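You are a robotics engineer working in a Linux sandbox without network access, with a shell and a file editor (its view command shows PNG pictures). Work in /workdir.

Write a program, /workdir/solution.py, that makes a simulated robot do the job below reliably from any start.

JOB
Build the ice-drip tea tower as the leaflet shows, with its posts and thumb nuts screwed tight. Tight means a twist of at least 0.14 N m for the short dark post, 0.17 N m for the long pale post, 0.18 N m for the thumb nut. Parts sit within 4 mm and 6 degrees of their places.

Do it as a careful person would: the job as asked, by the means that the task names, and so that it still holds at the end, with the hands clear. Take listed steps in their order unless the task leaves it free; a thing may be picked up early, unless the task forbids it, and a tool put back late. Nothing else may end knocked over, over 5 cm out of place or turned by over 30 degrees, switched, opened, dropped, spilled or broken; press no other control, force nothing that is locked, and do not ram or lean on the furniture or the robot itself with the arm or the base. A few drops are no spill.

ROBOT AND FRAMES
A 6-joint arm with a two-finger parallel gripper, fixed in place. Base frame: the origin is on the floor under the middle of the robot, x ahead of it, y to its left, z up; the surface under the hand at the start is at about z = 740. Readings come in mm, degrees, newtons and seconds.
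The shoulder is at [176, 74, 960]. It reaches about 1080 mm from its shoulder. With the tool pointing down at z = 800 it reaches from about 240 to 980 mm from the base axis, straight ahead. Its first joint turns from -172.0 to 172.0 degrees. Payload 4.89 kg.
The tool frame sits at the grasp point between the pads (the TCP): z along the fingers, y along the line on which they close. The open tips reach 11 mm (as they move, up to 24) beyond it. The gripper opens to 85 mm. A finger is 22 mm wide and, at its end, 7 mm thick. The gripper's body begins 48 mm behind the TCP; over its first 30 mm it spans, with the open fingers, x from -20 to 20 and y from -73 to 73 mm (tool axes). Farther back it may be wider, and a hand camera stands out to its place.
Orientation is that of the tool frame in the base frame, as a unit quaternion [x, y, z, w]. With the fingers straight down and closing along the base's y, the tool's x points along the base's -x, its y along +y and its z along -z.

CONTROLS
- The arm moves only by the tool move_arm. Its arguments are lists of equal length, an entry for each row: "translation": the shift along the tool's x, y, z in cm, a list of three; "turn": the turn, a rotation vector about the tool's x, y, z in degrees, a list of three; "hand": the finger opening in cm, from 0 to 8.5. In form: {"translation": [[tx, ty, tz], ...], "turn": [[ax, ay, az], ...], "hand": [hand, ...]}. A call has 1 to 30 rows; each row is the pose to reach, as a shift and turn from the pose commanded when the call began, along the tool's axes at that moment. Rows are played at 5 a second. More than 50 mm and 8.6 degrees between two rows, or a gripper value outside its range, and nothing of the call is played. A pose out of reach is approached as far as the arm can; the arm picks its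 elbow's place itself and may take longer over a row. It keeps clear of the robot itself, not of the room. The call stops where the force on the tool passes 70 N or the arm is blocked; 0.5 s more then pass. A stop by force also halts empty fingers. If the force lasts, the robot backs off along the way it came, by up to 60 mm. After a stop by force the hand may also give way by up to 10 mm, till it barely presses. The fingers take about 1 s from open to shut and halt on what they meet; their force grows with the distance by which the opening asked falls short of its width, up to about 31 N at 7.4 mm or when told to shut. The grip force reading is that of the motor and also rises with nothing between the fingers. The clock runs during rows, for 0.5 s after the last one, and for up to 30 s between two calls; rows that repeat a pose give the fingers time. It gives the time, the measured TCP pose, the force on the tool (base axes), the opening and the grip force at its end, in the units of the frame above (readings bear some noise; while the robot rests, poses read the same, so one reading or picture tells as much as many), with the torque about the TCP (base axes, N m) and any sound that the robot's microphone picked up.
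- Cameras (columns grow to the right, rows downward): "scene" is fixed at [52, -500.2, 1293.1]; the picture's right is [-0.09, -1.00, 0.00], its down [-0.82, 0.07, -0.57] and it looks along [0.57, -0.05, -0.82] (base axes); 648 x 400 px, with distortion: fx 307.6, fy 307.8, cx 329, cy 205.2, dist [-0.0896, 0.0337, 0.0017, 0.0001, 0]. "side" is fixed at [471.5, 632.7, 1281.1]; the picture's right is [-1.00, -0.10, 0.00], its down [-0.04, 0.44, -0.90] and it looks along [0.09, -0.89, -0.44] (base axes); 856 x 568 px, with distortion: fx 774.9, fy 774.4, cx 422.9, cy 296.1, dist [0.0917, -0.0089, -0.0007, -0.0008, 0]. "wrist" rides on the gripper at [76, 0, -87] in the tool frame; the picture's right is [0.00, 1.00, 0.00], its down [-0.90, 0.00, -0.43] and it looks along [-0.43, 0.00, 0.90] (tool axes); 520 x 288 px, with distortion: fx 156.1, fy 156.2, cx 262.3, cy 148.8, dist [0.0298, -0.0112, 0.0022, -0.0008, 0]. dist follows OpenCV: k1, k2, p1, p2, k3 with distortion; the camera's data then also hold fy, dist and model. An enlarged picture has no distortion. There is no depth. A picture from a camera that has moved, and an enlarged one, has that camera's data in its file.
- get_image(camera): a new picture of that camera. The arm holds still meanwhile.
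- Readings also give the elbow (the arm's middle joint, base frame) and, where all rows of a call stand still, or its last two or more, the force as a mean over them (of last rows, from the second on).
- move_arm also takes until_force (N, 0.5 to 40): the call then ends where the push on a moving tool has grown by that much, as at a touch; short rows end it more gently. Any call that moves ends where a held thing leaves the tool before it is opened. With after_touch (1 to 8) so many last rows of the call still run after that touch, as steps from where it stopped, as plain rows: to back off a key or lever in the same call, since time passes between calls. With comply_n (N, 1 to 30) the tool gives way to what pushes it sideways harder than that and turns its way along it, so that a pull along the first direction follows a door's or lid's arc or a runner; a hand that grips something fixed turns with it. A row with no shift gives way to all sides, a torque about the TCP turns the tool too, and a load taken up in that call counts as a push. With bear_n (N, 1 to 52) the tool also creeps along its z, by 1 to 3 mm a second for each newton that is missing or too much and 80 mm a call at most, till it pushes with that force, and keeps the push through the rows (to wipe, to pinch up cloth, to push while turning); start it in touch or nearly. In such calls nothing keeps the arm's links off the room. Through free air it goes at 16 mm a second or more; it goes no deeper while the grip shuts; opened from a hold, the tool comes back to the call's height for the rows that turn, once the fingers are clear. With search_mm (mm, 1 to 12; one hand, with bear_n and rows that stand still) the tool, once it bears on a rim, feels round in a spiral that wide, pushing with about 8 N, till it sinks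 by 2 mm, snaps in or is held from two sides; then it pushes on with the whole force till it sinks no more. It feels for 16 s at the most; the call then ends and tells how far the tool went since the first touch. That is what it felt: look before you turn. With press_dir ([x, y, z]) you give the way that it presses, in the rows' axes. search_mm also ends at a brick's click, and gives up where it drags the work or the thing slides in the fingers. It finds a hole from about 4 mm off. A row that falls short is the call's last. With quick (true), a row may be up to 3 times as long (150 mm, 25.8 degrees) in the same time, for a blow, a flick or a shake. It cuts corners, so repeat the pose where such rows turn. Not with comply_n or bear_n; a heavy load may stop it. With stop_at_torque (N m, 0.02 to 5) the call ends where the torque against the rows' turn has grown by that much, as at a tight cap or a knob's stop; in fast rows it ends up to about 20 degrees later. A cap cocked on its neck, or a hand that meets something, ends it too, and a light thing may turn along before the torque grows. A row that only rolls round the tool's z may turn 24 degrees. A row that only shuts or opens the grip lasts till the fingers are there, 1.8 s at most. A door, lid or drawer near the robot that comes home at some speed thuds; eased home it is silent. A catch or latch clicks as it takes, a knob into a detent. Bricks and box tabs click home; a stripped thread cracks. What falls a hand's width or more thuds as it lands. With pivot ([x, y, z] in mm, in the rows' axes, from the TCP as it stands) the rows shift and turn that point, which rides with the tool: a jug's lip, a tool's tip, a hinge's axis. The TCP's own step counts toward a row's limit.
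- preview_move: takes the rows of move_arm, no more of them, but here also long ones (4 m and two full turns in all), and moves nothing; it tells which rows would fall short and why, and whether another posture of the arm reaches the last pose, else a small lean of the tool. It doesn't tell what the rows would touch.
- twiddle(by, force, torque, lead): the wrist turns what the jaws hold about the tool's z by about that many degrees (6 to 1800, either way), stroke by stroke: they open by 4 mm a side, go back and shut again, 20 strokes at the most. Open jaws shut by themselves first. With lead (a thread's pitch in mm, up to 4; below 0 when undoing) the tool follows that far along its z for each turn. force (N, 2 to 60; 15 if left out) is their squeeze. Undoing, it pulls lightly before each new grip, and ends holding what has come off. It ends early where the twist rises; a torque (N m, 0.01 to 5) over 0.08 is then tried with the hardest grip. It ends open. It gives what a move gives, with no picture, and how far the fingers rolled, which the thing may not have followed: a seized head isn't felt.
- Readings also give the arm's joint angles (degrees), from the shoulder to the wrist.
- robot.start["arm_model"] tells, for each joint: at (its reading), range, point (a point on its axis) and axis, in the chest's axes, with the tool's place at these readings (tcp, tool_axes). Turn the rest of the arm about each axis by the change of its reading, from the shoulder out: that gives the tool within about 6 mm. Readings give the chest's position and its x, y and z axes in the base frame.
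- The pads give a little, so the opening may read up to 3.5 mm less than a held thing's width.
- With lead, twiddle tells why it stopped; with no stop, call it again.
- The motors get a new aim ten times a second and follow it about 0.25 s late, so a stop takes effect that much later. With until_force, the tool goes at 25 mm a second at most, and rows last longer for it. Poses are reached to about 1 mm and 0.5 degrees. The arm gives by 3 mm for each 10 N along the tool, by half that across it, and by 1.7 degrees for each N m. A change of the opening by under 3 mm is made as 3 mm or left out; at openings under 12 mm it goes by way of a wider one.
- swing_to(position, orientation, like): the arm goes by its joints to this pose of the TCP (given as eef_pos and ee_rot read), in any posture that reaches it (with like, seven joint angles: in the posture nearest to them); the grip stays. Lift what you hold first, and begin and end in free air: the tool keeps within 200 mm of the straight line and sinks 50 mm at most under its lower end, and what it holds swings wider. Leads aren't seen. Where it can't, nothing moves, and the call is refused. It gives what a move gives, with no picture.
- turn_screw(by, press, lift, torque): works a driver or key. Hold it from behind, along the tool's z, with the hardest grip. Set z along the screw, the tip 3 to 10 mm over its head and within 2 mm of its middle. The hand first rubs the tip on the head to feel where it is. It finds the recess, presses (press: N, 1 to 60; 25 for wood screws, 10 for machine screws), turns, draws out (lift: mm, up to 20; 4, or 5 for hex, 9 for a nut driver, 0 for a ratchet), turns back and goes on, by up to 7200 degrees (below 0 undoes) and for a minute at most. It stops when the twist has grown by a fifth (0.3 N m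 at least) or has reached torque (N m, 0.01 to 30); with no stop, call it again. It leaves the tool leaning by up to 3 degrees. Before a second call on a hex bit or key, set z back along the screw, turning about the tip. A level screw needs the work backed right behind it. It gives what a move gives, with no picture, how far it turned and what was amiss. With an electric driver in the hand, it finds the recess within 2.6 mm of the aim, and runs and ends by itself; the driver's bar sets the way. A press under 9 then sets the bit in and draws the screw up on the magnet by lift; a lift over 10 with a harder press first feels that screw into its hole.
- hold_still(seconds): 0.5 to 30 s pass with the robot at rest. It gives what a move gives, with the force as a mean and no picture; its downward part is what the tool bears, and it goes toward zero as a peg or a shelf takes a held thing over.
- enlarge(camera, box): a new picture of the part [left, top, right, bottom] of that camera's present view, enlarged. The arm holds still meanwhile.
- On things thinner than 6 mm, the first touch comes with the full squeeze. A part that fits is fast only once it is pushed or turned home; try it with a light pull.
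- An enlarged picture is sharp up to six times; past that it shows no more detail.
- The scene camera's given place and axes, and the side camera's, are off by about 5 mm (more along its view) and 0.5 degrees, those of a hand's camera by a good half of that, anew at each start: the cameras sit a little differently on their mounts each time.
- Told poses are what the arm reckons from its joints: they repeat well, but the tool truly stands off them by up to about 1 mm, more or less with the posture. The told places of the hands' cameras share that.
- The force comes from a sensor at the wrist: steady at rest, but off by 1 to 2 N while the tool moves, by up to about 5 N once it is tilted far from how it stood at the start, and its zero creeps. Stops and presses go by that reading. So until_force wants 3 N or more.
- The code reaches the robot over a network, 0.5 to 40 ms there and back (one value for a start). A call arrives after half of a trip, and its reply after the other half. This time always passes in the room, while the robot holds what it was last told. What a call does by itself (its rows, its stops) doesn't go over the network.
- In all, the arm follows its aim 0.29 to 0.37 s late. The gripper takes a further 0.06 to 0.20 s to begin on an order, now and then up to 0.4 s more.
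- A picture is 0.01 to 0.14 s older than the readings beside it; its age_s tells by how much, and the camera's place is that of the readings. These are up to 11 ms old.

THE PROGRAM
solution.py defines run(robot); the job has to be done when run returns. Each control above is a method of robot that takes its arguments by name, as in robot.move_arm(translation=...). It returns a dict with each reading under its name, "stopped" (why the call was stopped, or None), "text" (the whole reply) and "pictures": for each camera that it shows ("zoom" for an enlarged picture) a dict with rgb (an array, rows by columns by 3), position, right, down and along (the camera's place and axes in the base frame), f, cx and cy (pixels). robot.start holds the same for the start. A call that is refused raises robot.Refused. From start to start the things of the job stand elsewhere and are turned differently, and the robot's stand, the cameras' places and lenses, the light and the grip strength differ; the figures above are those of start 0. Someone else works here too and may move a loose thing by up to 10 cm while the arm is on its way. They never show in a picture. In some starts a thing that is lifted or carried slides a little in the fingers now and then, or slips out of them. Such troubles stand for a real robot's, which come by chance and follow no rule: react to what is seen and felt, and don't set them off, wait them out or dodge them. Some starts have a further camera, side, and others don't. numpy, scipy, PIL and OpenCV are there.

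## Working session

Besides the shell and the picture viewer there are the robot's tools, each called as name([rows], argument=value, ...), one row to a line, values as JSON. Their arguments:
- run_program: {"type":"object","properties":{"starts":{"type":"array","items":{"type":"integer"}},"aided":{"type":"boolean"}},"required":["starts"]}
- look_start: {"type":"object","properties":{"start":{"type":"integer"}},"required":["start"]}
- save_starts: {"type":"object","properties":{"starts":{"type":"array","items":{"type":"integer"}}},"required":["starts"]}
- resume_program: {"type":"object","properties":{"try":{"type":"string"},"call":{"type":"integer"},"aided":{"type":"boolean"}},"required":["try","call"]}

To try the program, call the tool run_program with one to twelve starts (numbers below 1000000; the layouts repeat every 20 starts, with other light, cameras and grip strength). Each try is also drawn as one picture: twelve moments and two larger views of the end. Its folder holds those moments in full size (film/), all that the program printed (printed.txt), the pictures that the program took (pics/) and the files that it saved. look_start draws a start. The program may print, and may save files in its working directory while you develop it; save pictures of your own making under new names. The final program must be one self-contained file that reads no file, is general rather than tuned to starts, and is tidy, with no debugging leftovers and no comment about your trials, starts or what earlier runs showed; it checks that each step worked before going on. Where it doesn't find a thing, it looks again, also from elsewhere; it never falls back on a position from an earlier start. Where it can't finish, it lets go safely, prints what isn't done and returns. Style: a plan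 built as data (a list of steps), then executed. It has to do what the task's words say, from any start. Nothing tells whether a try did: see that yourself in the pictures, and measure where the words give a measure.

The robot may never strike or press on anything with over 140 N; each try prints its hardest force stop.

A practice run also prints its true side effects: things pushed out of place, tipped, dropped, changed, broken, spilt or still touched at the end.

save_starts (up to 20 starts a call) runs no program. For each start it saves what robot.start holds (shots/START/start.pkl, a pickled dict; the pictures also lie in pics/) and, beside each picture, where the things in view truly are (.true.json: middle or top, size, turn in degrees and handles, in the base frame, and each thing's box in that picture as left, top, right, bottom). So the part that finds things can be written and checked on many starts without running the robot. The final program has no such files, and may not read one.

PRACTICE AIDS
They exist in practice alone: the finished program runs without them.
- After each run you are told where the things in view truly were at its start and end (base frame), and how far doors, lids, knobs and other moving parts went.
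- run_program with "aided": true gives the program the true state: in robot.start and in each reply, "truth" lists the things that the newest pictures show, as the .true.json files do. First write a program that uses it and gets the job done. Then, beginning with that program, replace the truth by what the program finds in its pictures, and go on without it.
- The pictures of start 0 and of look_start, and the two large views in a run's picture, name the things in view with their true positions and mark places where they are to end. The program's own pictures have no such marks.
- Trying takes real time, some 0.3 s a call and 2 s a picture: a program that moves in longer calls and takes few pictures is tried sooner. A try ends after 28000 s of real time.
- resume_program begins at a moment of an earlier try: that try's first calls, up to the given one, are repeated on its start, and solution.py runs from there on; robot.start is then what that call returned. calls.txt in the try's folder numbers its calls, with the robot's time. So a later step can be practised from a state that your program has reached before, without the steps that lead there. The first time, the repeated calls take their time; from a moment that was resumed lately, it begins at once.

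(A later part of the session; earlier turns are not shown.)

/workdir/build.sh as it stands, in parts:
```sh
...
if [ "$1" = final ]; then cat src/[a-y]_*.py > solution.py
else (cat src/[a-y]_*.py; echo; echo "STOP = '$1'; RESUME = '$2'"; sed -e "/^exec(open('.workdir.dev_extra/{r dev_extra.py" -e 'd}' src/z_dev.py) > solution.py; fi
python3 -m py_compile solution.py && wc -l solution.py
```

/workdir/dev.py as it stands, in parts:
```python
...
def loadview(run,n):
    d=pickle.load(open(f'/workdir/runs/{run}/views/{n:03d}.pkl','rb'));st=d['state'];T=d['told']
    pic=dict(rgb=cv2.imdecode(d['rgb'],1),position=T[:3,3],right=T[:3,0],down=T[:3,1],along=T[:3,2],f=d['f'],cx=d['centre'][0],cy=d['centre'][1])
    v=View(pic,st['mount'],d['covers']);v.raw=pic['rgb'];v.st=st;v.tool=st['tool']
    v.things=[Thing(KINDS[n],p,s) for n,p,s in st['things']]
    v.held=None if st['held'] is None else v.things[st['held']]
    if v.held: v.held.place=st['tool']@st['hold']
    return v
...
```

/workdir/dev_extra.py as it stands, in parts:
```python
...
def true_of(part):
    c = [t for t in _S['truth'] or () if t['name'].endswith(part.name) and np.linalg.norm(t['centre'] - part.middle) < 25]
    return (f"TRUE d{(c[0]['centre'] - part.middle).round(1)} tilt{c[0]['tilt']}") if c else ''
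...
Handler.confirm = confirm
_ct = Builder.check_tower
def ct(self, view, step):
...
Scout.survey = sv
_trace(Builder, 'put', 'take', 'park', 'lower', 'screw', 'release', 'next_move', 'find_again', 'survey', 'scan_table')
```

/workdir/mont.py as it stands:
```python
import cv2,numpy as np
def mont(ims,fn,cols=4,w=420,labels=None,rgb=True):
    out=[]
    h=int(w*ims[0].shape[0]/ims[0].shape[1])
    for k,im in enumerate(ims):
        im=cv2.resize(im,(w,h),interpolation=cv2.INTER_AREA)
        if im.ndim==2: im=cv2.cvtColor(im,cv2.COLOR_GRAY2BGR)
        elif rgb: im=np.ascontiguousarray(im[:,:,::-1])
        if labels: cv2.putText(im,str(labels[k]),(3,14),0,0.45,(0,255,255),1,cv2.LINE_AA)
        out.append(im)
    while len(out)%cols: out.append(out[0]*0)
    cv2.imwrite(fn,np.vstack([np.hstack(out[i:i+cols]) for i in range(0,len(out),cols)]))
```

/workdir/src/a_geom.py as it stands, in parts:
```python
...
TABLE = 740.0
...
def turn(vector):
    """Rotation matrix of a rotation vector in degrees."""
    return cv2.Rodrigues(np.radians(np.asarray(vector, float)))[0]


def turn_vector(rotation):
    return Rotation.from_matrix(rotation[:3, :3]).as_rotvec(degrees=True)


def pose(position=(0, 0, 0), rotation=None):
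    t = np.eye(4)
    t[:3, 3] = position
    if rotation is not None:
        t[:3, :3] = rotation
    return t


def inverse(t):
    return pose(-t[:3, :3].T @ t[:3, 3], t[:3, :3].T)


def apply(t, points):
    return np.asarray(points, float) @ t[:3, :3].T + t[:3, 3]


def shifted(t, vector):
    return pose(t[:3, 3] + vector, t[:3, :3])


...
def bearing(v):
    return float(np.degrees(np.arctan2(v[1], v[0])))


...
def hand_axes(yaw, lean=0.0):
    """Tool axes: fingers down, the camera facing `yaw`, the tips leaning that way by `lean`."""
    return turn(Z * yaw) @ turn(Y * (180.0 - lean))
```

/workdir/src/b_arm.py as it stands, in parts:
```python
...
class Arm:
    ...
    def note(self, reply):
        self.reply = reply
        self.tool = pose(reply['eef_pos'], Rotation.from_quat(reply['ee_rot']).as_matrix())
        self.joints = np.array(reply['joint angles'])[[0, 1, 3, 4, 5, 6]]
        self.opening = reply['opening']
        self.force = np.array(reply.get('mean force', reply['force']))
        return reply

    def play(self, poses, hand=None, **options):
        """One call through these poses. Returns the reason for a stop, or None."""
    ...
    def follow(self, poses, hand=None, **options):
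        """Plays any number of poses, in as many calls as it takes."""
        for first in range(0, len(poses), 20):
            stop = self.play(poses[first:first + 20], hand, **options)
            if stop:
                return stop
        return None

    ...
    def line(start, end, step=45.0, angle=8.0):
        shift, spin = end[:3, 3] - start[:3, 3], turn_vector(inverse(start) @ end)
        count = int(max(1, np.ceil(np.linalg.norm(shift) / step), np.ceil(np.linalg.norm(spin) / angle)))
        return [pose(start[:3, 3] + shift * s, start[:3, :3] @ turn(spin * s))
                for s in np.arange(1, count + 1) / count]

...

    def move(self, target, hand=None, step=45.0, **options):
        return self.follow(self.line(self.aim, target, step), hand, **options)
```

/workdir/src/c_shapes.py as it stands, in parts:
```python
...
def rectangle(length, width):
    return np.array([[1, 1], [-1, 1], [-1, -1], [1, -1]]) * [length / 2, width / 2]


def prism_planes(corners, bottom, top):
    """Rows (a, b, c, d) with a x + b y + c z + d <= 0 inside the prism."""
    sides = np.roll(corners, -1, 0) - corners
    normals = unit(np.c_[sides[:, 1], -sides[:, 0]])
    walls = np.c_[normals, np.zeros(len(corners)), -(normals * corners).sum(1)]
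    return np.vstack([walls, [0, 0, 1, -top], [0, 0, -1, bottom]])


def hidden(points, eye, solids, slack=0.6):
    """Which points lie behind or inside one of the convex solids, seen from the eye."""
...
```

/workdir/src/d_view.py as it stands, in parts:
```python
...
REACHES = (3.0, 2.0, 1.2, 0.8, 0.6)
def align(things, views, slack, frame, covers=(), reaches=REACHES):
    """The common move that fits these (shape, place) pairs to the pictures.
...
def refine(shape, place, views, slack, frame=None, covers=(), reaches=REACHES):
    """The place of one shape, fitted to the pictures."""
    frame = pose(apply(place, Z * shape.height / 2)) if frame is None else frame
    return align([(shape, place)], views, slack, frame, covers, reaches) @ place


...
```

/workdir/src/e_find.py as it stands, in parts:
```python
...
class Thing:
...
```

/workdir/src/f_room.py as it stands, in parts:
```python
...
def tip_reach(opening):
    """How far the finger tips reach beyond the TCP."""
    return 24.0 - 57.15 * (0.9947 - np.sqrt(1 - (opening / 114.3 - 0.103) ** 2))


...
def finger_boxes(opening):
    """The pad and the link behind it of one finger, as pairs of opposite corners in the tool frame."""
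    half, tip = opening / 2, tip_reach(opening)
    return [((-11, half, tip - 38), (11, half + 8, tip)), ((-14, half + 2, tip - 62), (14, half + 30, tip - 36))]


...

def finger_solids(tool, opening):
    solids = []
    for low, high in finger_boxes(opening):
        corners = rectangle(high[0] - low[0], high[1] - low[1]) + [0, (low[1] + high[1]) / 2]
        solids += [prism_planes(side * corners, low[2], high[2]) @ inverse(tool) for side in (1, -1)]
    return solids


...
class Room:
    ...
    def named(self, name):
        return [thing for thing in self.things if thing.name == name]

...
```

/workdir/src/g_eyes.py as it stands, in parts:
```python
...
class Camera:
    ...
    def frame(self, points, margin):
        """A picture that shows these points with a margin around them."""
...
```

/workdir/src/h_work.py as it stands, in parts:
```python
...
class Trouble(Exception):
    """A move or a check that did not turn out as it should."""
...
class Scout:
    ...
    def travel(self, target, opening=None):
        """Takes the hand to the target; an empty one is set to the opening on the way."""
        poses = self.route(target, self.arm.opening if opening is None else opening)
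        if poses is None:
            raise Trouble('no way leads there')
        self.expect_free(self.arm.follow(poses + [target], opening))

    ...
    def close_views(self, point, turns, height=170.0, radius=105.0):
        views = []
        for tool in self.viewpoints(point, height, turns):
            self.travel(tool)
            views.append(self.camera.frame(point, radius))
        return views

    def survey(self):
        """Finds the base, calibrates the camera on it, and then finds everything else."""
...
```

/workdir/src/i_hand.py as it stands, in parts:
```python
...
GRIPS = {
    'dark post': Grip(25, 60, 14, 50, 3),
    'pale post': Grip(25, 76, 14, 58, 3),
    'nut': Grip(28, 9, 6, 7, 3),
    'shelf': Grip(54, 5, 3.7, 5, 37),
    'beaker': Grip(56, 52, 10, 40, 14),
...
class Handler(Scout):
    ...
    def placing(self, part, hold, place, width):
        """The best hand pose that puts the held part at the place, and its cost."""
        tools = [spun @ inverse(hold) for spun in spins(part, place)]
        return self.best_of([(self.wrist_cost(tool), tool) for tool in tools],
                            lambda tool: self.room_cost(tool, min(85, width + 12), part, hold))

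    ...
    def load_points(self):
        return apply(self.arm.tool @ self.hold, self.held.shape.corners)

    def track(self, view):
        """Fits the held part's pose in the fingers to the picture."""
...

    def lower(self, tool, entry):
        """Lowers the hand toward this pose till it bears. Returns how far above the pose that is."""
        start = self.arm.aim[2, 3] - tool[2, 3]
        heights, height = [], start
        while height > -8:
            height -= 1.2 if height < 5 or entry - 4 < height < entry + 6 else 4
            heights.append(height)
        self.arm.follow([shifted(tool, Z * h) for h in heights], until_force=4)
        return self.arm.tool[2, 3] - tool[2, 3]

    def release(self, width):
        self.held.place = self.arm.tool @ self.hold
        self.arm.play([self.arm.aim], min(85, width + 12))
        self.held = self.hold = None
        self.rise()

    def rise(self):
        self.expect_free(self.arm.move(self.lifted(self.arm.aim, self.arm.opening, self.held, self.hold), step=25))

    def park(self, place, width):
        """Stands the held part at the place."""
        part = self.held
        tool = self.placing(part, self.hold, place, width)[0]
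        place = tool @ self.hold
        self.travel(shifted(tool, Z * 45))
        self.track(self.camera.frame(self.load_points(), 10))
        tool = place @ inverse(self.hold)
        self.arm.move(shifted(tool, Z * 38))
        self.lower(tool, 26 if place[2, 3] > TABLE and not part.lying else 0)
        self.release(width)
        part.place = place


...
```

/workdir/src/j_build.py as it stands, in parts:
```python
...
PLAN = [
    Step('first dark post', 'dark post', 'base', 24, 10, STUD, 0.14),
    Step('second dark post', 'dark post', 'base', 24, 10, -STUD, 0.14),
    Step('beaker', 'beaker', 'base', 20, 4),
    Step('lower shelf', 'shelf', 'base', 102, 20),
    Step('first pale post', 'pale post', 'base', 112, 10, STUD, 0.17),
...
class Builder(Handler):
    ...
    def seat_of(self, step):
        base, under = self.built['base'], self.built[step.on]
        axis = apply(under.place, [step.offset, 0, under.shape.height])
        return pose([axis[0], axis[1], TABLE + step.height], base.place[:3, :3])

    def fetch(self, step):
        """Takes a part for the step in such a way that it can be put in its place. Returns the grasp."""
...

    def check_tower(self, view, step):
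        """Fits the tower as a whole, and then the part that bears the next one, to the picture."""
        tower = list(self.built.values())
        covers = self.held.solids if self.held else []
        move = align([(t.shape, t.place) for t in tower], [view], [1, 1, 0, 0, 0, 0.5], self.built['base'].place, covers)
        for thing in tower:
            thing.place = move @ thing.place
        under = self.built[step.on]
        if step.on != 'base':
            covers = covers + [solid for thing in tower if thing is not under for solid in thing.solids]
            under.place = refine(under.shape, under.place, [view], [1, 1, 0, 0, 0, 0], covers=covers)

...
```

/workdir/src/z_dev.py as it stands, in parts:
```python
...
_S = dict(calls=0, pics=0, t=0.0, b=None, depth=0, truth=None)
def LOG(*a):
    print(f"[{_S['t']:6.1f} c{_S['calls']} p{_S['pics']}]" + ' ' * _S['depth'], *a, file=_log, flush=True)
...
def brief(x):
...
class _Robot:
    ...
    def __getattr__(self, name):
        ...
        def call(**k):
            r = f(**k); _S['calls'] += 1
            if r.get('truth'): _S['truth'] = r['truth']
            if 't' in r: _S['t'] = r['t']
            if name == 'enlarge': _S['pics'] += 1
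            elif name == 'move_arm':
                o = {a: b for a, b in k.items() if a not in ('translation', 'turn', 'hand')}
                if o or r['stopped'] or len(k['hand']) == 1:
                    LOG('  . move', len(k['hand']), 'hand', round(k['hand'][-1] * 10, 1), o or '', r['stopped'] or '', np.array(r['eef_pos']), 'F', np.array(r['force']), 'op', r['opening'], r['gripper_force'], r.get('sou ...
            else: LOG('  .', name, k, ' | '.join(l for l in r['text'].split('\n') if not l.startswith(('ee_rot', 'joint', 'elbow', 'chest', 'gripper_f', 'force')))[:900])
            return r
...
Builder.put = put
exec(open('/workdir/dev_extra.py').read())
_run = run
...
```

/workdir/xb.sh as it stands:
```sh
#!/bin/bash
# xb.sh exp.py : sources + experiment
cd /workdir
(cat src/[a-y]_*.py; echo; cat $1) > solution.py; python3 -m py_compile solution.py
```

resume_program(try="009_start0", call=121)

```text
start 0: the program ran to its end; ended at 276 s after 36 calls; force stops 0; side effects: it low1 is still touched; picture: runs/010_start0/film.png
truly, at the start (base frame, mm): tower base middle [480.0, -374.0, 757.0], turned 63.0 degrees; glass beaker middle [231.0, -487.0, 773.0], turned -45.0 degrees; tower shelf middle [694.0, -218.0, 757.0], turned -148.0 degrees; seat ring middle [484.0, -181.0, 749.0], turned -31.0 degrees; tower shelf middle [742.0, -295.0, 757.0], turned -148.0 degrees; seat ring middle [166.0, -682.0, 749.0], turned -154.0 degrees; leaf funnel middle [259.0, -655.0, 776.0], turned -16.0 degrees; leaf basket middle [647.0, -560.0, 758.0], turned -21.0 degrees; drip plate middle [124.0, -512.0, 748.0], turned 129.0 degrees; ice funnel middle [593.0, -725.0, 786.0], turned -69.0 degrees; funnel lid middle [317.0, -547.0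, 748.0], turned -14.0 degrees; valve needle middle [323.0, -710.0, 796.0], turned -135.0 degrees; short dark post middle [852.0, -34.0, 752.0], turned -13.0 degrees; long pale post middle [564.0, -100.0, 797.0], turned -108.0 degrees; thumb nut middle [605.0, -177.0, 748.0], turned 138.0 degrees; short dark post middle [701.0, 18.0, 752.0], turned -177.0 degrees
truly, at the end (base frame, mm): tower base middle [480.0, -374.0, 757.0], turned 63.0 degrees; glass beaker middle [231.0, -487.0, 773.0], turned -45.0 degrees; tower shelf middle [694.0, -218.0, 757.0], turned -148.0 degrees; seat ring middle [484.0, -181.0, 749.0], turned -31.0 degrees; tower shelf middle [742.0, -295.0, 757.0], turned -148.0 degrees; seat ring middle [166.0, -682.0, 749.0], turned -154.0 degrees; leaf funnel middle [259.0, -655.0, 776.0], turned -16.0 degrees; leaf basket middle [647.0, -560.0, 758.0], turned -21.0 degrees; drip plate middle [124.0, -512.0, 748.0], turned 129.0 degrees; ice funnel middle [593.0, -725.0, 786.0], turned -69.0 degrees; funnel lid middle [317.0, -547.0, 748.0], turned -14.0 degrees; valve needle middle [323.0, -710.0, 796.0], turned -135.0 degrees; short dark post middle [514.0, -307.0, 813.0], turned 108.0 degrees; long pale post middle [564.0, -100.0, 797.0], turned -108.0 degrees; thumb nut middle [605.0, -177.0, 748.0], turned 138.0 degrees; short dark post middle [446.0, -440.0, 817.0], turned -87.0 degrees
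```

```bash
cd /workdir && cat runs/010_start0/log.txt
```

```text
start t 241.9 pos [ 444.9 -439.6  844. ] err [0. 0. 0.] [0. 0. 0.] F [ 0.3 -0.3  0.1] [0.02, -0.02, 0.03] stopped in row 6: the force on the tool changed by as much as was asked; the commanded pose now lies on the row's line, as far along as the tool got
up t 242.8 pos [ 445.  -439.8  874.4] err [ 0.1 -0.2  0.4] [0. 0. 0.] F [ 0.  -0.1 -0.6] [0.03, 0.0, 0.01] None
  out[20, 0, 0] t 243.6 pos [ 465.  -439.4  873.6] err [ 0.1  0.2 -0.4] [0. 0. 0.] F [-0.2  0.  -0.8] [0.0, -0.05, 0.03] None
  back t 244.4 pos [ 445.1 -439.6  874.1] err [0.2 0.  0.1] [0. 0. 0.] F [ 0.2  0.  -0.7] [0.02, 0.03, 0.02] None
  out[-20, 0, 0] t 245.3 pos [ 425.4 -440.   873.5] err [ 0.5 -0.4 -0.5] [0. 0. 0.] F [ 0.2  0.1 -0.7] [0.0, 0.04, 0.02] None
  back t 246.1 pos [ 445.4 -439.6  873.4] err [ 0.5  0.  -0.6] [0. 0. 0.] F [-0.5 -0.1 -0.3] [0.02, -0.09, 0.03] None
  out[0, 20, 0] t 246.9 pos [ 445.3 -419.8  874. ] err [ 0.4 -0.2  0. ] [0. 0. 0.] F [ 0.1 -0.7 -0.6] [0.14, 0.0, 0.02] None
  back t 247.7 pos [ 444.7 -440.2  873.6] err [-0.2 -0.6 -0.4] [0. 0. 0.] F [-0.1  0.5 -0.8] [-0.08, -0.01, 0.02] None
  out[0, -20, 0] t 248.6 pos [ 445.  -460.   873.5] err [ 0.1 -0.4 -0.5] [ 0.05 -0.16  0.1 ] F [-0.2  0.6 -0.9] [-0.1, -0.04, 0.01] None
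  back t 249.4 pos [ 444.9 -440.1  873.8] err [ 0.  -0.5 -0.2] [0. 0. 0.] F [ 0.2 -0.2 -1. ] [0.03, -0.01, 0.01] None
  out[0, 0, 20] t 250.2 pos [ 445.  -440.   893.2] err [ 0.1 -0.4 -0.8] [0. 0. 0.] F [-0.2 -0.1 -0.9] [0.03, -0.01, 0.02] None
  back t 251.1 pos [ 444.9 -439.3  873.2] err [ 0.   0.3 -0.8] [0. 0. 0.] F [-0.2 -0.3 -0.5] [0.05, -0.03, 0.04] None
  out[20, 0, 0] t 251.9 pos [ 465.5 -440.2  873.8] err [ 0.6 -0.6 -0.2] [0. 0. 0.] F [ 0.   0.  -0.5] [0.0, -0.03, 0.02] None
  back t 252.7 pos [ 445.7 -439.8  873.9] err [ 0.8 -0.2 -0.1] [0. 0. 0.] F [ 0.4  0.1 -0.5] [0.0, 0.07, 0.02] None
  out[-20, 0, 0] t 253.5 pos [ 425.1 -439.6  873.5] err [ 0.2  0.  -0.5] [ 0.05 -0.16 -0.  ] F [ 0.6 -0.2 -0.2] [0.03, 0.08, 0.01] None
  back t 254.4 pos [ 445.6 -439.4  873.5] err [ 0.7  0.2 -0.5] [0. 0. 0.] F [ 0.1  0.1 -0.8] [0.0, 0.01, 0.01] None
same t 255.2 pos [ 445.7 -439.5  873.9] err [ 0.8  0.1 -0.1] [0. 0. 0.] F [-0.13 -0.12 -0.69] [0.03, -0.01, 0.02] None
same t 256.0 pos [ 445.7 -439.5  873.9] err [ 0.8  0.1 -0.1] [0. 0. 0.] F [-0.1  -0.14 -0.7 ] [0.03, 0.01, 0.02] None
same t 256.8 pos [ 445.7 -439.5  873.9] err [ 0.8  0.1 -0.1] [0. 0. 0.] F [-0.1  -0.14 -0.68] [0.03, -0.02, 0.02] None
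small[0.3, 0, 0] t 257.7 pos [ 445.7 -439.5  873.9] err [ 0.5  0.1 -0.1] [0. 0. 0.] F [-0.3 -0.1 -0.7] [0.02, -0.04, 0.02] None
small[0.6, 0, 0] t 258.5 pos [ 445.7 -439.5  873.9] err [ 0.2  0.1 -0.1] [0. 0. 0.] F [ 0.  -0.1 -0.7] [0.02, -0.01, 0.03] None
small[0.9, 0, 0] t 259.3 pos [ 446.4 -439.6  873.9] err [ 0.6  0.  -0.1] [0. 0. 0.] F [-0.3 -0.3 -0.6] [0.02, -0.05, 0.02] None
small[0.6, 0, 0] t 260.2 pos [ 446.4 -439.6  873.9] err [ 0.9  0.  -0.1] [0. 0. 0.] F [-0.3 -0.2 -0.9] [0.03, -0.06, 0.02] None
small[0.3, 0, 0] t 261.0 pos [ 445.5 -439.4  873.4] err [ 0.3  0.2 -0.6] [0. 0. 0.] F [ 0.1 -0.2 -0.6] [0.03, 0.02, 0.02] None
small[0, 0, 0] t 261.8 pos [ 445.6 -439.4  873.4] err [ 0.7  0.2 -0.6] [0. 0. 0.] F [-0.1 -0.1 -0.6] [0.01, -0.02, 0.02] None
small[0, 0.3, 0] t 262.6 pos [ 445.6 -439.4  873.4] err [ 0.7 -0.1 -0.6] [0. 0. 0.] F [ 0.1 -0.2 -0.8] [0.02, 0.02, 0.02] None
small[0, 0.6, 0] t 263.5 pos [ 445.6 -439.4  873.4] err [ 0.7 -0.4 -0.6] [0. 0. 0.] F [ 0.1 -0.1 -0.5] [0.01, 0.02, 0.01] None
small[0, 0.3, 0] t 264.3 pos [ 445.6 -439.4  873.4] err [ 0.7 -0.1 -0.6] [0. 0. 0.] F [ 0.  -0.2 -0.7] [0.03, -0.01, 0.01] None
small[0, 0, 0] t 265.1 pos [ 445.6 -439.4  873.4] err [ 0.7  0.2 -0.6] [0. 0. 0.] F [-0.1  0.  -0.6] [0.0, -0.02, 0.02] None
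down5 t 265.9 pos [ 445.3 -439.5  869. ] err [0.4 0.1 0. ] [0. 0. 0.] F [ 0.   0.  -0.2] [0.0, 0.0, 0.04] None
down10 t 266.8 pos [ 445.6 -439.6  863.5] err [ 0.7  0.  -0.5] [0. 0. 0.] F [-0.1 -0.1 -0.3] [0.02, -0.02, 0.02] None
down15 t 267.6 pos [ 445.7 -439.8  858.9] err [ 0.8 -0.2 -0.1] [0. 0. 0.] F [ 0.1 -0.1 -0.3] [0.02, -0.01, 0.01] None
down20 t 268.4 pos [ 445.7 -439.9  853.7] err [ 0.8 -0.3 -0.3] [0. 0. 0.] F [ 0.2 -0.2 -0.1] [0.03, 0.03, 0.05] None
down25 t 269.3 pos [ 445.8 -439.8  848.3] err [ 0.9 -0.2 -0.7] [0. 0. 0.] F [ 0.  -0.2 -0.7] [0.04, -0.03, 0.02] None
touch t 271.2 pos [ 445.7 -439.7  844. ] err [0. 0. 0.] [0. 0. 0.] F [-0.1  0.1  0.2] [0.03, 0.0, 0.03] stopped in row 7: the force on the tool changed by as much as was asked; the commanded pose now lies on the row's line, as far along as the tool got
search t 274.7 pos [ 445.7 -440.8  837.6] err [0. 0. 0.] [0. 0. 0.] F [-0.37  0.07  4.07] [0.02, 0.01, 0.02] stopped in row 3: it sank and bears again, or is held from two sides; the commanded pose is now the measured one
t: 274.7
eef_pos: [445.7, -440.8, 837.6]
ee_rot: [0.477, 0.879, 0.0, -0.001]
force: [0.1, -0.4, 0.4]
mean force: [-0.37, 0.07, 4.07]
wrist_torque: [0.02, 0.01, 0.02]
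opening: 24.8
gripper_force: 25.9
joint angles: [-62.1, 25.2, 0.0, 107.2, 132.3, 90.0, -5.1]
elbow: [151.0, -157.3, 1344.0]
joints allow a turn about the tool's z of: [180.0, -170.0]
the tool went since the first touch: [-0.2, -1.1, -6.1]
chest position: [-0.1, -0.0, 960.0]
chest axes: [[1.0, 0.0, 0.0], [0.0, 1.0, 0.0], [0.0, 0.0, 1.0]]
stopped in row 3: it sank and bears again, or is held from two sides; the commanded pose is now the measured one
still t 275.9 pos [ 445.7 -440.8  837.6] err [0. 0. 0.] [0. 0. 0.] F [ 0.23 -0.47  0.12] [-0.02, 0.03, 0.02] None
```

```bash
cd /workdir
cat > t13.py <<'EOF'
from dev import *
def finger_solids2(tool, opening):
    half, tip = opening / 2, tip_reach(opening)
    boxes = finger_boxes(opening) + [((-20, half * 0.6 + 6, -75), (20, 66 + opening / 12, tip - 52))]
    solids = [prism_planes(rectangle(60, 146), -110, -55) @ inverse(tool)]
    for low, high in boxes:
        corners = rectangle(high[0] - low[0], high[1] - low[1]) + [0, (low[1] + high[1]) / 2]
        solids += [prism_planes(side * corners, low[2], high[2]) @ inverse(tool) for side in (1, -1)]
    return solids
ims=[]
for run,n in (('009_start0',34),('009_start0',22),('009_start0',17),('009_start0',32)):
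    v=loadview(run,n)
    u,w=np.meshgrid(np.arange(0,v.size[0],2.),np.arange(0,v.size[1],2.))
    d=np.dstack([(u-v.centre[0])/v.f,(w-v.centre[1])/v.f,np.ones_like(u)])*400
    P=apply(v.pose,d.reshape(-1,3))
    m=hidden(P,v.eye,finger_solids2(v.tool,v.st['opening']),-1.0).reshape(u.shape)
    im=cv2.resize((255*np.clip(v.raw/255*2.5,0,1)**0.6).astype(np.uint8),None,fx=2,fy=2)
    m=cv2.resize(m.astype(np.uint8),im.shape[1::-1],interpolation=cv2.INTER_NEAREST)
    cv2.drawContours(im,cv2.findContours(m,cv2.RETR_LIST,cv2.CHAIN_APPROX_NONE)[0],-1,(255,0,0),1)
    ims.append(im)
mont(ims,'v/a.png',cols=2,w=800)
EOF
python3 t13.py
```

```text
(no output)
```

View /workdir/v/a.png

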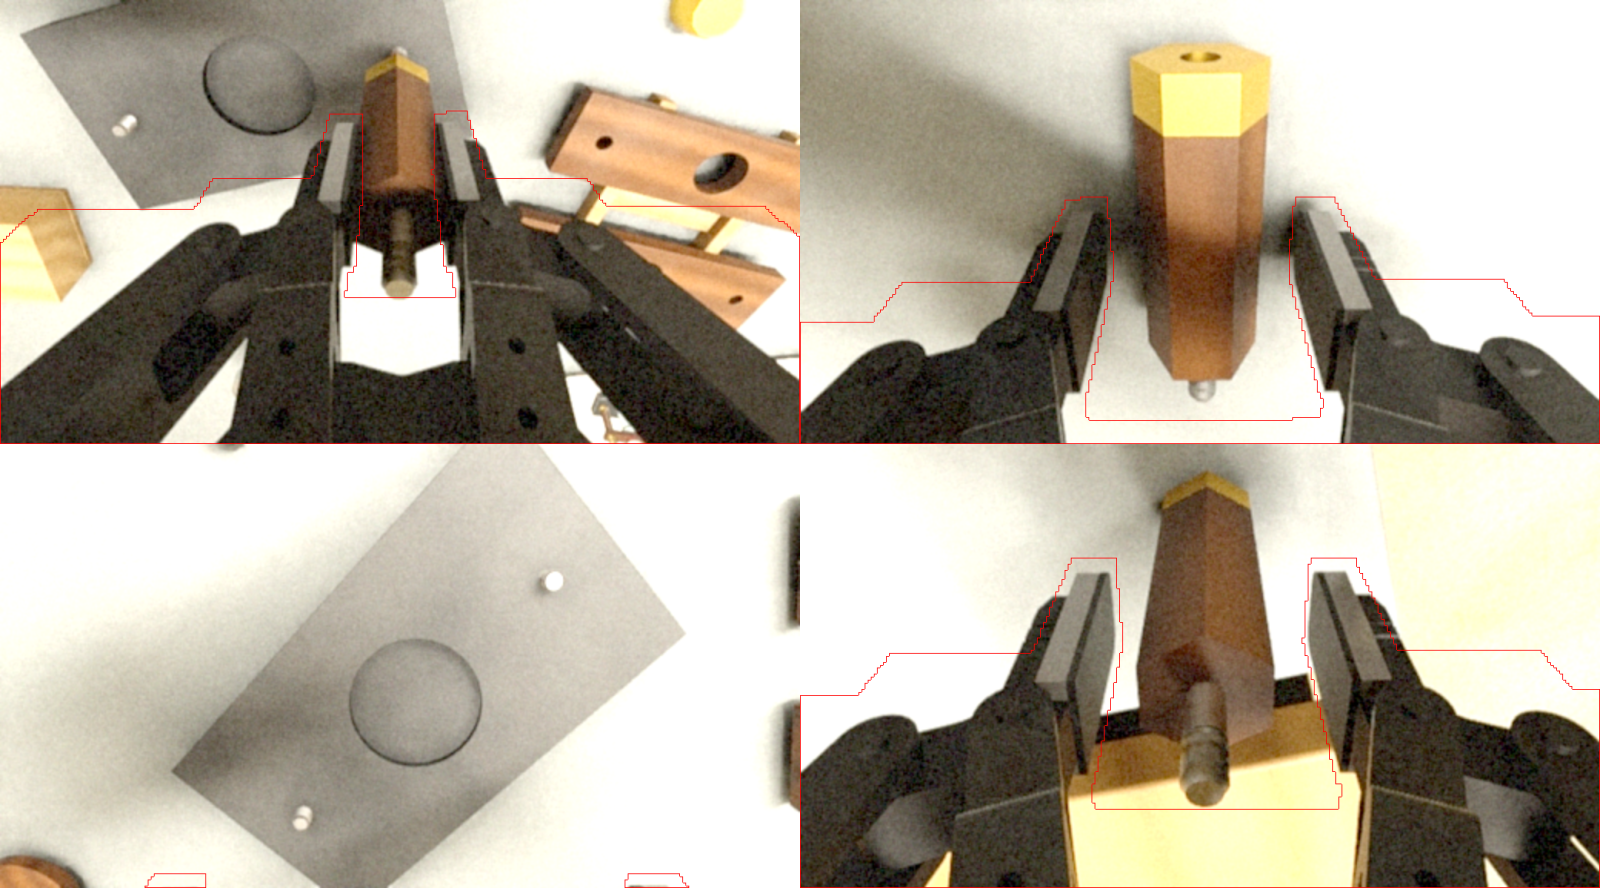

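```bash
cd /workdir && python3 - <<'EOF'
import re
def sub(fn, a, b):
    s = open(fn).read(); assert a in s, (fn, a); open(fn, 'w').write(s.replace(a, b, 1))
sub('src/f_room.py', '''def finger_solids(tool, opening):
    solids = []
    for low, high in finger_boxes(opening):
''', '''def hand_solids(tool, opening):
    """The parts of the hand that stand in its camera's way."""
    knuckle = (-20, opening * 0.3 + 6, -75), (20, opening / 2 + 44, tip_reach(opening) - 54)
    solids = [prism_planes(rectangle(60, 146), -110, -62) @ inverse(tool)]
    for low, high in finger_boxes(opening) + [knuckle]:
''')
sub('src/g_eyes.py', 'finger_solids', 'hand_solids')
sub('src/b_arm.py', '''    def move(self, target, hand=None, step=45.0, **options):
        return self.follow(self.line(self.aim, target, step), hand, **options)
''', '''    def move(self, target, hand=None, step=45.0, **options):
        return self.follow(self.line(self.aim, target, step), hand, **options)

    def corrected(self, target):
        """The pose to ask for, so that the tool ends at the target despite its present error."""
        return pose(target[:3, 3] + (self.aim - self.tool)[:3, 3], self.aim[:3, :3] @ self.tool[:3, :3].T @ target[:3, :3])
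''')
s = open('src/i_hand.py').read()
a = s.index('    def lower(self'); b = s.index('    def release(self')
s = s[:a] + '''    def lower(self, tool, entry):
        """Lowers the hand toward this pose till it bears, slowly where the part may meet something."""
        aim, heights, height = self.arm.corrected(tool), [], self.arm.tool[2, 3] - tool[2, 3]
        while height > -12:
            height -= 1.2 if height < 10 or entry - 4 < height < entry + 6 else 4
            heights.append(height)
        self.arm.follow([shifted(aim, Z * h) for h in heights], until_force=4)

''' + s[b:]
open('src/i_hand.py', 'w').write(s)
s = open('src/j_build.py').read()
a = s.index('    def check_tower(')
s = s[:a] + '''    def fit_tower(self, views, slack, pivot, reaches=REACHES):
        """Fits the tower as a whole to the pictures."""
        tower = list(self.built.values())
        covers = self.held.solids if self.held else []
        move = align([(t.shape, t.place) for t in tower], views, slack, pose(pivot), covers, reaches)
        for thing in tower:
            thing.place = move @ thing.place

    def fit_member(self, part, views, slack):
        """The place of one part of the tower, fitted to the pictures."""
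        covers = [s for thing in [*self.built.values(), self.held] if thing not in (part, None) for s in thing.solids]
        return refine(part.shape, part.place, views, slack, covers=covers)

    def insert(self, step, grasp):
        part = self.held
        tool = self.placing(part, self.hold, self.seat_of(step), grasp.width)[0]
        spin = inverse(self.seat_of(step)) @ tool @ self.hold
        self.travel(shifted(tool, Z * (step.entry + 22)))
        view = self.camera.frame(np.vstack([self.load_points(), self.seat_of(step)[:3, 3]]), 30)
        self.track(view)
        self.fit_tower([view], [0.3, 0.3, 0, 0, 0, 0.1], self.seat_of(step)[:3, 3])
        tool = self.seat_of(step) @ spin @ inverse(self.hold)
        self.arm.move(shifted(tool, Z * (step.entry + 10)))
        self.lower(tool, step.entry)
        for _ in range(2):
            if self.arm.tool[2, 3] - tool[2, 3] > (5.5 if step.torque else 2):
                self.arm.play([self.arm.aim] * 3, bear_n=5, search_mm=3)
        self.track(self.camera.frame(self.load_points(), 15))
        return part.place[2, 3] - self.seat_of(step)[2, 3]

    def inspect(self, step):
        part = self.built[step.label]
        views = self.close_views(self.built['base'].place[:3, 3] + Z * (step.height + part.shape.height / 2), (-70, 110), 160, 115)
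        self.fit_tower(views, [3, 3, 0, 0, 0, 4], part.middle, (9, 7, 5, 4) + REACHES)
        part.place = self.fit_member(part, views, [2, 2, 4, 2, 2, 5 * (part.kind.symmetry > 0)])

    def put(self, step):
        grasp = self.fetch(step)
        part = self.held
        if self.insert(step, grasp) > 9:
            raise Trouble(f'the {step.name} stands proud')
        self.let_go(grasp.width)
        if step.torque:
            self.screw(step, part)
        self.rise()
        self.built[step.label] = part
        self.inspect(step)

    def screw(self, step, part):
        grip = GRIPS[step.name]
        part.place = pose(part.place[:3, 3], turn(Z * bearing(part.place[:3, 0])))
        view = self.camera.frame(apply(part.place, part.shape.corners), 10)
        part.place = self.fit_member(part, [view], [1, 1, 0.5, 0, 0, 3 * (part.kind.symmetry > 0)])
        height = grip.station + tip_reach(grip.width) - grip.depth
        self.arm.move(self.arm.corrected(pose(apply(part.place, Z * height), hand_axes(bearing(self.arm.aim[:3, 0])))))
        for _ in range(3):
            reply = self.arm.note(self.robot.twiddle(by=1800, force=20, torque=step.torque * 1.35, lead=1.25))
            self.arm.aim = self.arm.tool.copy()
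            part.place = part.place @ pose(rotation=turn(Z * -reply['fingers rolled']))
            if reply['stopped']:
                break
        part.place[2, 3] = TABLE + step.height


def run(robot):
    builder = Builder(robot)
    builder.survey()
    builder.built['base'] = builder.room.named('base')[0]
    for step in PLAN:
        builder.put(step)
'''
open('src/j_build.py', 'w').write(s)
sub('src/i_hand.py', '''    def release(self, width):
        self.held.place = self.arm.tool @ self.hold
        self.arm.play([self.arm.aim], min(85, width + 12))
        self.held = self.hold = None
        self.rise()
''', '''    def let_go(self, width):
        self.held.place = self.arm.tool @ self.hold
        self.arm.play([self.arm.aim], min(85, width + 12))
        self.held = self.hold = None
''')
sub('src/i_hand.py', '''        self.release(width)
        part.place = place''', '''        self.let_go(width)
        self.rise()
        part.place = place''')
s = open('dev_extra.py').read()
a = s.index('_ct = Builder'); b = s.index('_sv = ')
s = s[:a] + '''_ct = Builder.fit_tower
def ct(self, views, *a):
    p = self.built['base'].place.copy(); r = _ct(self, views, *a); b = self.built['base']
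    LOG('  tower', brief(views), 'base moved', (b.place - p)[:2, 3], turn_vector(b.place @ inverse(p))[2].round(2), true_of(b)); return r
Builder.fit_tower = ct
_fm = Builder.fit_member
def fm(self, part, views, *a):
    r = _fm(self, part, views, *a); b = self.built['base']; t = Thing(part.kind, r)
    LOG('  member', brief(views), part.name, 'moved', (r - part.place)[:3, 3], 'on base', apply(inverse(b.place), r[:3, 3]), f'tilt{t.tilt:.1f}', true_of(t)); return r
Builder.fit_member = fm
''' + s[b:]
s = s.replace("'lower', 'screw', 'release',", "'screw', 'insert',")
open('dev_extra.py', 'w').write(s)
sub('src/z_dev.py', "o or '', r['stopped'] or '',", "o or '', (r['stopped'] or '').replace('the force on the tool changed by as much as was asked', 'TOUCH').split('; the commanded')[0], r.get('the tool went since the first touch', ''),")
sub('src/z_dev.py', "or len(k['hand']) == 1:", "or r.get('sound') or abs(k['hand'][-1] - _S.get('hand', 0)) > 0.1 and len(k['hand']) == 1:")
sub('src/z_dev.py', "            else: LOG('  .', name", "                _S['hand'] = k['hand'][-1]\n            else: LOG('  .', name")
EOF
./build.sh
```

```text
1747 solution.py
```

run_program(starts=[0,21,26,39], aided=true)

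```text
start 0: the program ran to its end; ended at 1321 s after 484 calls; force stops 0; side effects: none; picture: runs/011_start0/film.png
truly, at the start (base frame, mm): tower base middle [480.0, -374.0, 757.0], turned 63.0 degrees; glass beaker middle [231.0, -487.0, 773.0], turned -45.0 degrees; tower shelf middle [694.0, -218.0, 757.0], turned -148.0 degrees; seat ring middle [484.0, -181.0, 749.0], turned -31.0 degrees; tower shelf middle [742.0, -295.0, 757.0], turned -148.0 degrees; seat ring middle [166.0, -682.0, 749.0], turned -154.0 degrees; leaf funnel middle [259.0, -655.0, 776.0], turned -16.0 degrees; leaf basket middle [647.0, -560.0, 758.0], turned -21.0 degrees; drip plate middle [124.0, -512.0, 748.0], turned 129.0 degrees; ice funnel middle [593.0, -725.0, 786.0], turned -69.0 degrees; funnel lid middle [317.0, -547.0, 748.0], turned -14.0 degrees; valve needle middle [323.0, -710.0, 796.0], turned -135.0 degrees; short dark post middle [852.0, -34.0, 752.0], turned -13.0 degrees; long pale post middle [564.0, -100.0, 797.0], turned -108.0 degrees; thumb nut middle [605.0, -177.0, 748.0], turned 138.0 degrees; short dark post middle [701.0, 18.0, 752.0], turned -177.0 degrees
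truly, at the end (base frame, mm): tower base middle [480.0, -373.0, 757.0], turned 62.0 degrees; glass beaker middle [479.0, -372.0, 791.0], turned -43.0 degrees; tower shelf middle [480.0, -373.0, 951.0], turned 62.0 degrees; seat ring middle [480.0, -372.0, 956.0], turned -43.0 degrees; tower shelf middle [481.0, -374.0, 847.0], turned 62.0 degrees; seat ring middle [481.0, -374.0, 852.0], turned -123.0 degrees; leaf funnel middle [481.0, -374.0, 871.0], turned -14.0 degrees; leaf basket middle [481.0, -374.0, 897.0], turned -50.0 degrees; drip plate middle [480.0, -375.0, 916.0], turned 163.0 degrees; ice funnel middle [480.0, -371.0, 985.0], turned -51.0 degrees; funnel lid middle [480.0, -371.0, 1032.0], turned 4.0 degrees; valve needle middle [481.0, -372.0, 1008.0], turned -103.0 degrees; short dark post middle [515.0, -307.0, 813.0], turned -129.0 degrees; long pale post middle [445.0, -440.0, 909.0], turned -174.0 degrees; thumb nut middle [515.0, -307.0, 964.0], turned 113.0 degrees; short dark post middle [445.0, -440.0, 813.0], turned -84.0 degrees
built 17 t 1321.3

start 21: the program ran to its end; ended at 1551 s after 519 calls; force stops 0; side effects: none; picture: runs/011_start21/film.png
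truly, at the start (base frame, mm): tower base middle [495.0, -450.0, 757.0], turned -124.0 degrees; glass beaker middle [158.0, -670.0, 773.0], turned -119.0 degrees; tower shelf middle [720.0, -293.0, 757.0], turned -122.0 degrees; seat ring middle [402.0, -370.0, 749.0], turned 139.0 degrees; tower shelf middle [796.0, -341.0, 757.0], turned -122.0 degrees; seat ring middle [625.0, -759.0, 749.0], turned 128.0 degrees; leaf funnel middle [623.0, -530.0, 776.0], turned 10.0 degrees; leaf basket middle [210.0, -916.0, 758.0], turned -164.0 degrees; drip plate middle [325.0, -585.0, 748.0], turned -126.0 degrees; ice funnel middle [556.0, -628.0, 786.0], turned -10.0 degrees; funnel lid middle [546.0, -852.0, 748.0], turned 132.0 degrees; valve needle middle [263.0, -819.0, 796.0], turned -136.0 degrees; short dark post middle [803.0, -70.0, 752.0], turned -142.0 degrees; long pale post middle [565.0, -300.0, 797.0], turned -121.0 degrees; thumb nut middle [525.0, -243.0, 748.0], turned 95.0 degrees; short dark post middle [641.0, -111.0, 752.0], turned 0.0 degrees
truly, at the end (base frame, mm): tower base middle [494.0, -442.0, 757.0], turned -128.0 degrees; glass beaker middle [494.0, -442.0, 791.0], turned -112.0 degrees; tower shelf middle [494.0, -442.0, 951.0], turned -128.0 degrees; seat ring middle [494.0, -442.0, 956.0], turned 147.0 degrees; tower shelf middle [494.0, -443.0, 847.0], turned -127.0 degrees; seat ring middle [494.0, -443.0, 852.0], turned -112.0 degrees; leaf funnel middle [495.0, -443.0, 871.0], turned -13.0 degrees; leaf basket middle [495.0, -444.0, 897.0], turned 175.0 degrees; drip plate middle [495.0, -443.0, 916.0], turned -134.0 degrees; ice funnel middle [493.0, -442.0, 985.0], turned 2.0 degrees; funnel lid middle [493.0, -442.0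, 1032.0], turned 139.0 degrees; valve needle middle [492.0, -442.0, 1008.0], turned -98.0 degrees; short dark post middle [540.0, -383.0, 813.0], turned 162.0 degrees; long pale post middle [448.0, -502.0, 909.0], turned -117.0 degrees; thumb nut middle [448.0, -502.0, 964.0], turned 56.0 degrees; short dark post middle [448.0, -502.0, 813.0], turned -93.0 degrees
built 17 t 1550.7

start 26: the program ran to its end; ended at 1335 s after 410 calls; force stops 0; side effects: it ring0 is still touched; picture: runs/011_start26/film.png
truly, at the start (base frame, mm): tower base middle [596.0, -472.0, 757.0], turned -58.0 degrees; glass beaker middle [169.0, -798.0, 773.0], turned 21.0 degrees; tower shelf middle [712.0, -302.0, 757.0], turned -137.0 degrees; seat ring middle [437.0, -554.0, 749.0], turned 167.0 degrees; tower shelf middle [774.0, -368.0, 757.0], turned -137.0 degrees; seat ring middle [517.0, -595.0, 749.0], turned -131.0 degrees; leaf funnel middle [315.0, -606.0, 776.0], turned 112.0 degrees; leaf basket middle [93.0, -633.0, 758.0], turned -172.0 degrees; drip plate middle [228.0, -577.0, 748.0], turned -104.0 degrees; ice funnel middle [419.0, -899.0, 786.0], turned -82.0 degrees; funnel lid middle [581.0, -750.0, 748.0], turned 53.0 degrees; valve needle middle [308.0, -790.0, 796.0], turned -138.0 degrees; short dark post middle [495.0, -260.0, 752.0], turned -42.0 degrees; long pale post middle [550.0, -218.0, 797.0], turned -138.0 degrees; thumb nut middle [592.0, -160.0, 748.0], turned -34.0 degrees; short dark post middle [374.0, -374.0, 752.0], turned 60.0 degrees
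truly, at the end (base frame, mm): tower base middle [587.0, -485.0, 757.0], turned -64.0 degrees; glass beaker middle [586.0, -484.0, 791.0], turned 62.0 degrees; tower shelf middle [587.0, -484.0, 951.0], turned 116.0 degrees; seat ring middle [597.0, -479.0, 965.0], turned -168.0 degrees; tower shelf middle [587.0, -484.0, 847.0], turned 116.0 degrees; seat ring middle [586.0, -484.0, 852.0], turned -68.0 degrees; leaf funnel middle [586.0, -484.0, 871.0], turned 156.0 degrees; leaf basket middle [584.0, -485.0, 897.0], turned -94.0 degrees; drip plate middle [584.0, -485.0, 916.0], turned -39.0 degrees; ice funnel middle [419.0, -899.0, 786.0], turned -82.0 degrees; funnel lid middle [581.0, -750.0, 748.0], turned 53.0 degrees; valve needle middle [308.0, -790.0, 796.0], turned -138.0 degrees; short dark post middle [554.0, -417.0, 813.0], turned 95.0 degrees; long pale post middle [620.0, -552.0, 909.0], turned -160.0 degrees; thumb nut middle [554.0, -417.0, 964.0], turned -65.0 degrees; short dark post middle [620.0, -552.0, 813.0], turned -73.0 degrees

  File "solution.py", line 1667, in g
    try: r = f(self, *a, **k)
             ~^^^^^^^^^^^^^^^
  File "solution.py", line 1707, in put
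    return _put(self, step)
  File "solution.py", line 1592, in put
    raise Trouble(f'the {step.name} stands proud')
<run_path>.Trouble: the ring stands proud

built 13 t 1335.4

start 39: the program ran to its end; ended at 837 s after 330 calls; force stops 0; side effects: none; picture: runs/011_start39/film.png
truly, at the start (base frame, mm): tower base middle [472.0, -366.0, 757.0], turned 58.0 degrees; glass beaker middle [430.0, -639.0, 773.0], turned 57.0 degrees; tower shelf middle [699.0, -163.0, 757.0], turned -143.0 degrees; seat ring middle [116.0, -424.0, 749.0], turned 41.0 degrees; tower shelf middle [752.0, -235.0, 757.0], turned -143.0 degrees; seat ring middle [241.0, -448.0, 749.0], turned 160.0 degrees; leaf funnel middle [659.0, -389.0, 776.0], turned 161.0 degrees; leaf basket middle [208.0, -524.0, 758.0], turned 128.0 degrees; drip plate middle [285.0, -313.0, 748.0], turned -26.0 degrees; ice funnel middle [45.0, -533.0, 786.0], turned 146.0 degrees; funnel lid middle [315.0, -750.0, 748.0], turned -166.0 degrees; valve needle middle [252.0, -639.0, 796.0], turned -135.0 degrees; short dark post middle [479.0, -118.0, 752.0], turned 179.0 degrees; long pale post middle [577.0, -32.0, 797.0], turned -172.0 degrees; thumb nut middle [392.0, -165.0, 748.0], turned 131.0 degrees; short dark post middle [368.0, -262.0, 752.0], turned -77.0 degrees
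truly, at the end (base frame, mm): tower base middle [471.0, -364.0, 757.0], turned 53.0 degrees; glass beaker middle [471.0, -363.0, 791.0], turned 50.0 degrees; tower shelf middle [701.0, -168.0, 757.0], turned -151.0 degrees; seat ring middle [116.0, -424.0, 749.0], turned 41.0 degrees; tower shelf middle [471.0, -365.0, 847.0], turned 53.0 degrees; seat ring middle [471.0, -364.0, 852.0], turned 162.0 degrees; leaf funnel middle [472.0, -364.0, 871.0], turned 126.0 degrees; leaf basket middle [472.0, -364.0, 897.0], turned 138.0 degrees; drip plate middle [471.0, -364.0, 916.0], turned -45.0 degrees; ice funnel middle [45.0, -533.0, 786.0], turned 146.0 degrees; funnel lid middle [315.0, -750.0, 748.0], turned -166.0 degrees; valve needle middle [252.0, -639.0, 796.0], turned -135.0 degrees; short dark post middle [515.0, -304.0, 813.0], turned -13.0 degrees; long pale post middle [426.0, -424.0, 909.0], turned 126.0 degrees; thumb nut middle [392.0, -165.0, 748.0], turned 131.0 degrees; short dark post middle [426.0, -424.0, 813.0], turned 148.0 degrees
))
    ~~~~~~~~~~~~~~~~^^^^^^^^^^^^^^^^^^^^^^^^^^^^^^^^^^^^^^^^^^^^
  File "solution.py", line 1116, in expect_free
    raise Trouble(f'the arm was stopped ({stop})')
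<run_path>.Trouble: the arm was stopped (stopped in row 4: the held thing left the tool; the commanded pose is now the measured one)

built 10 t 837.3
```

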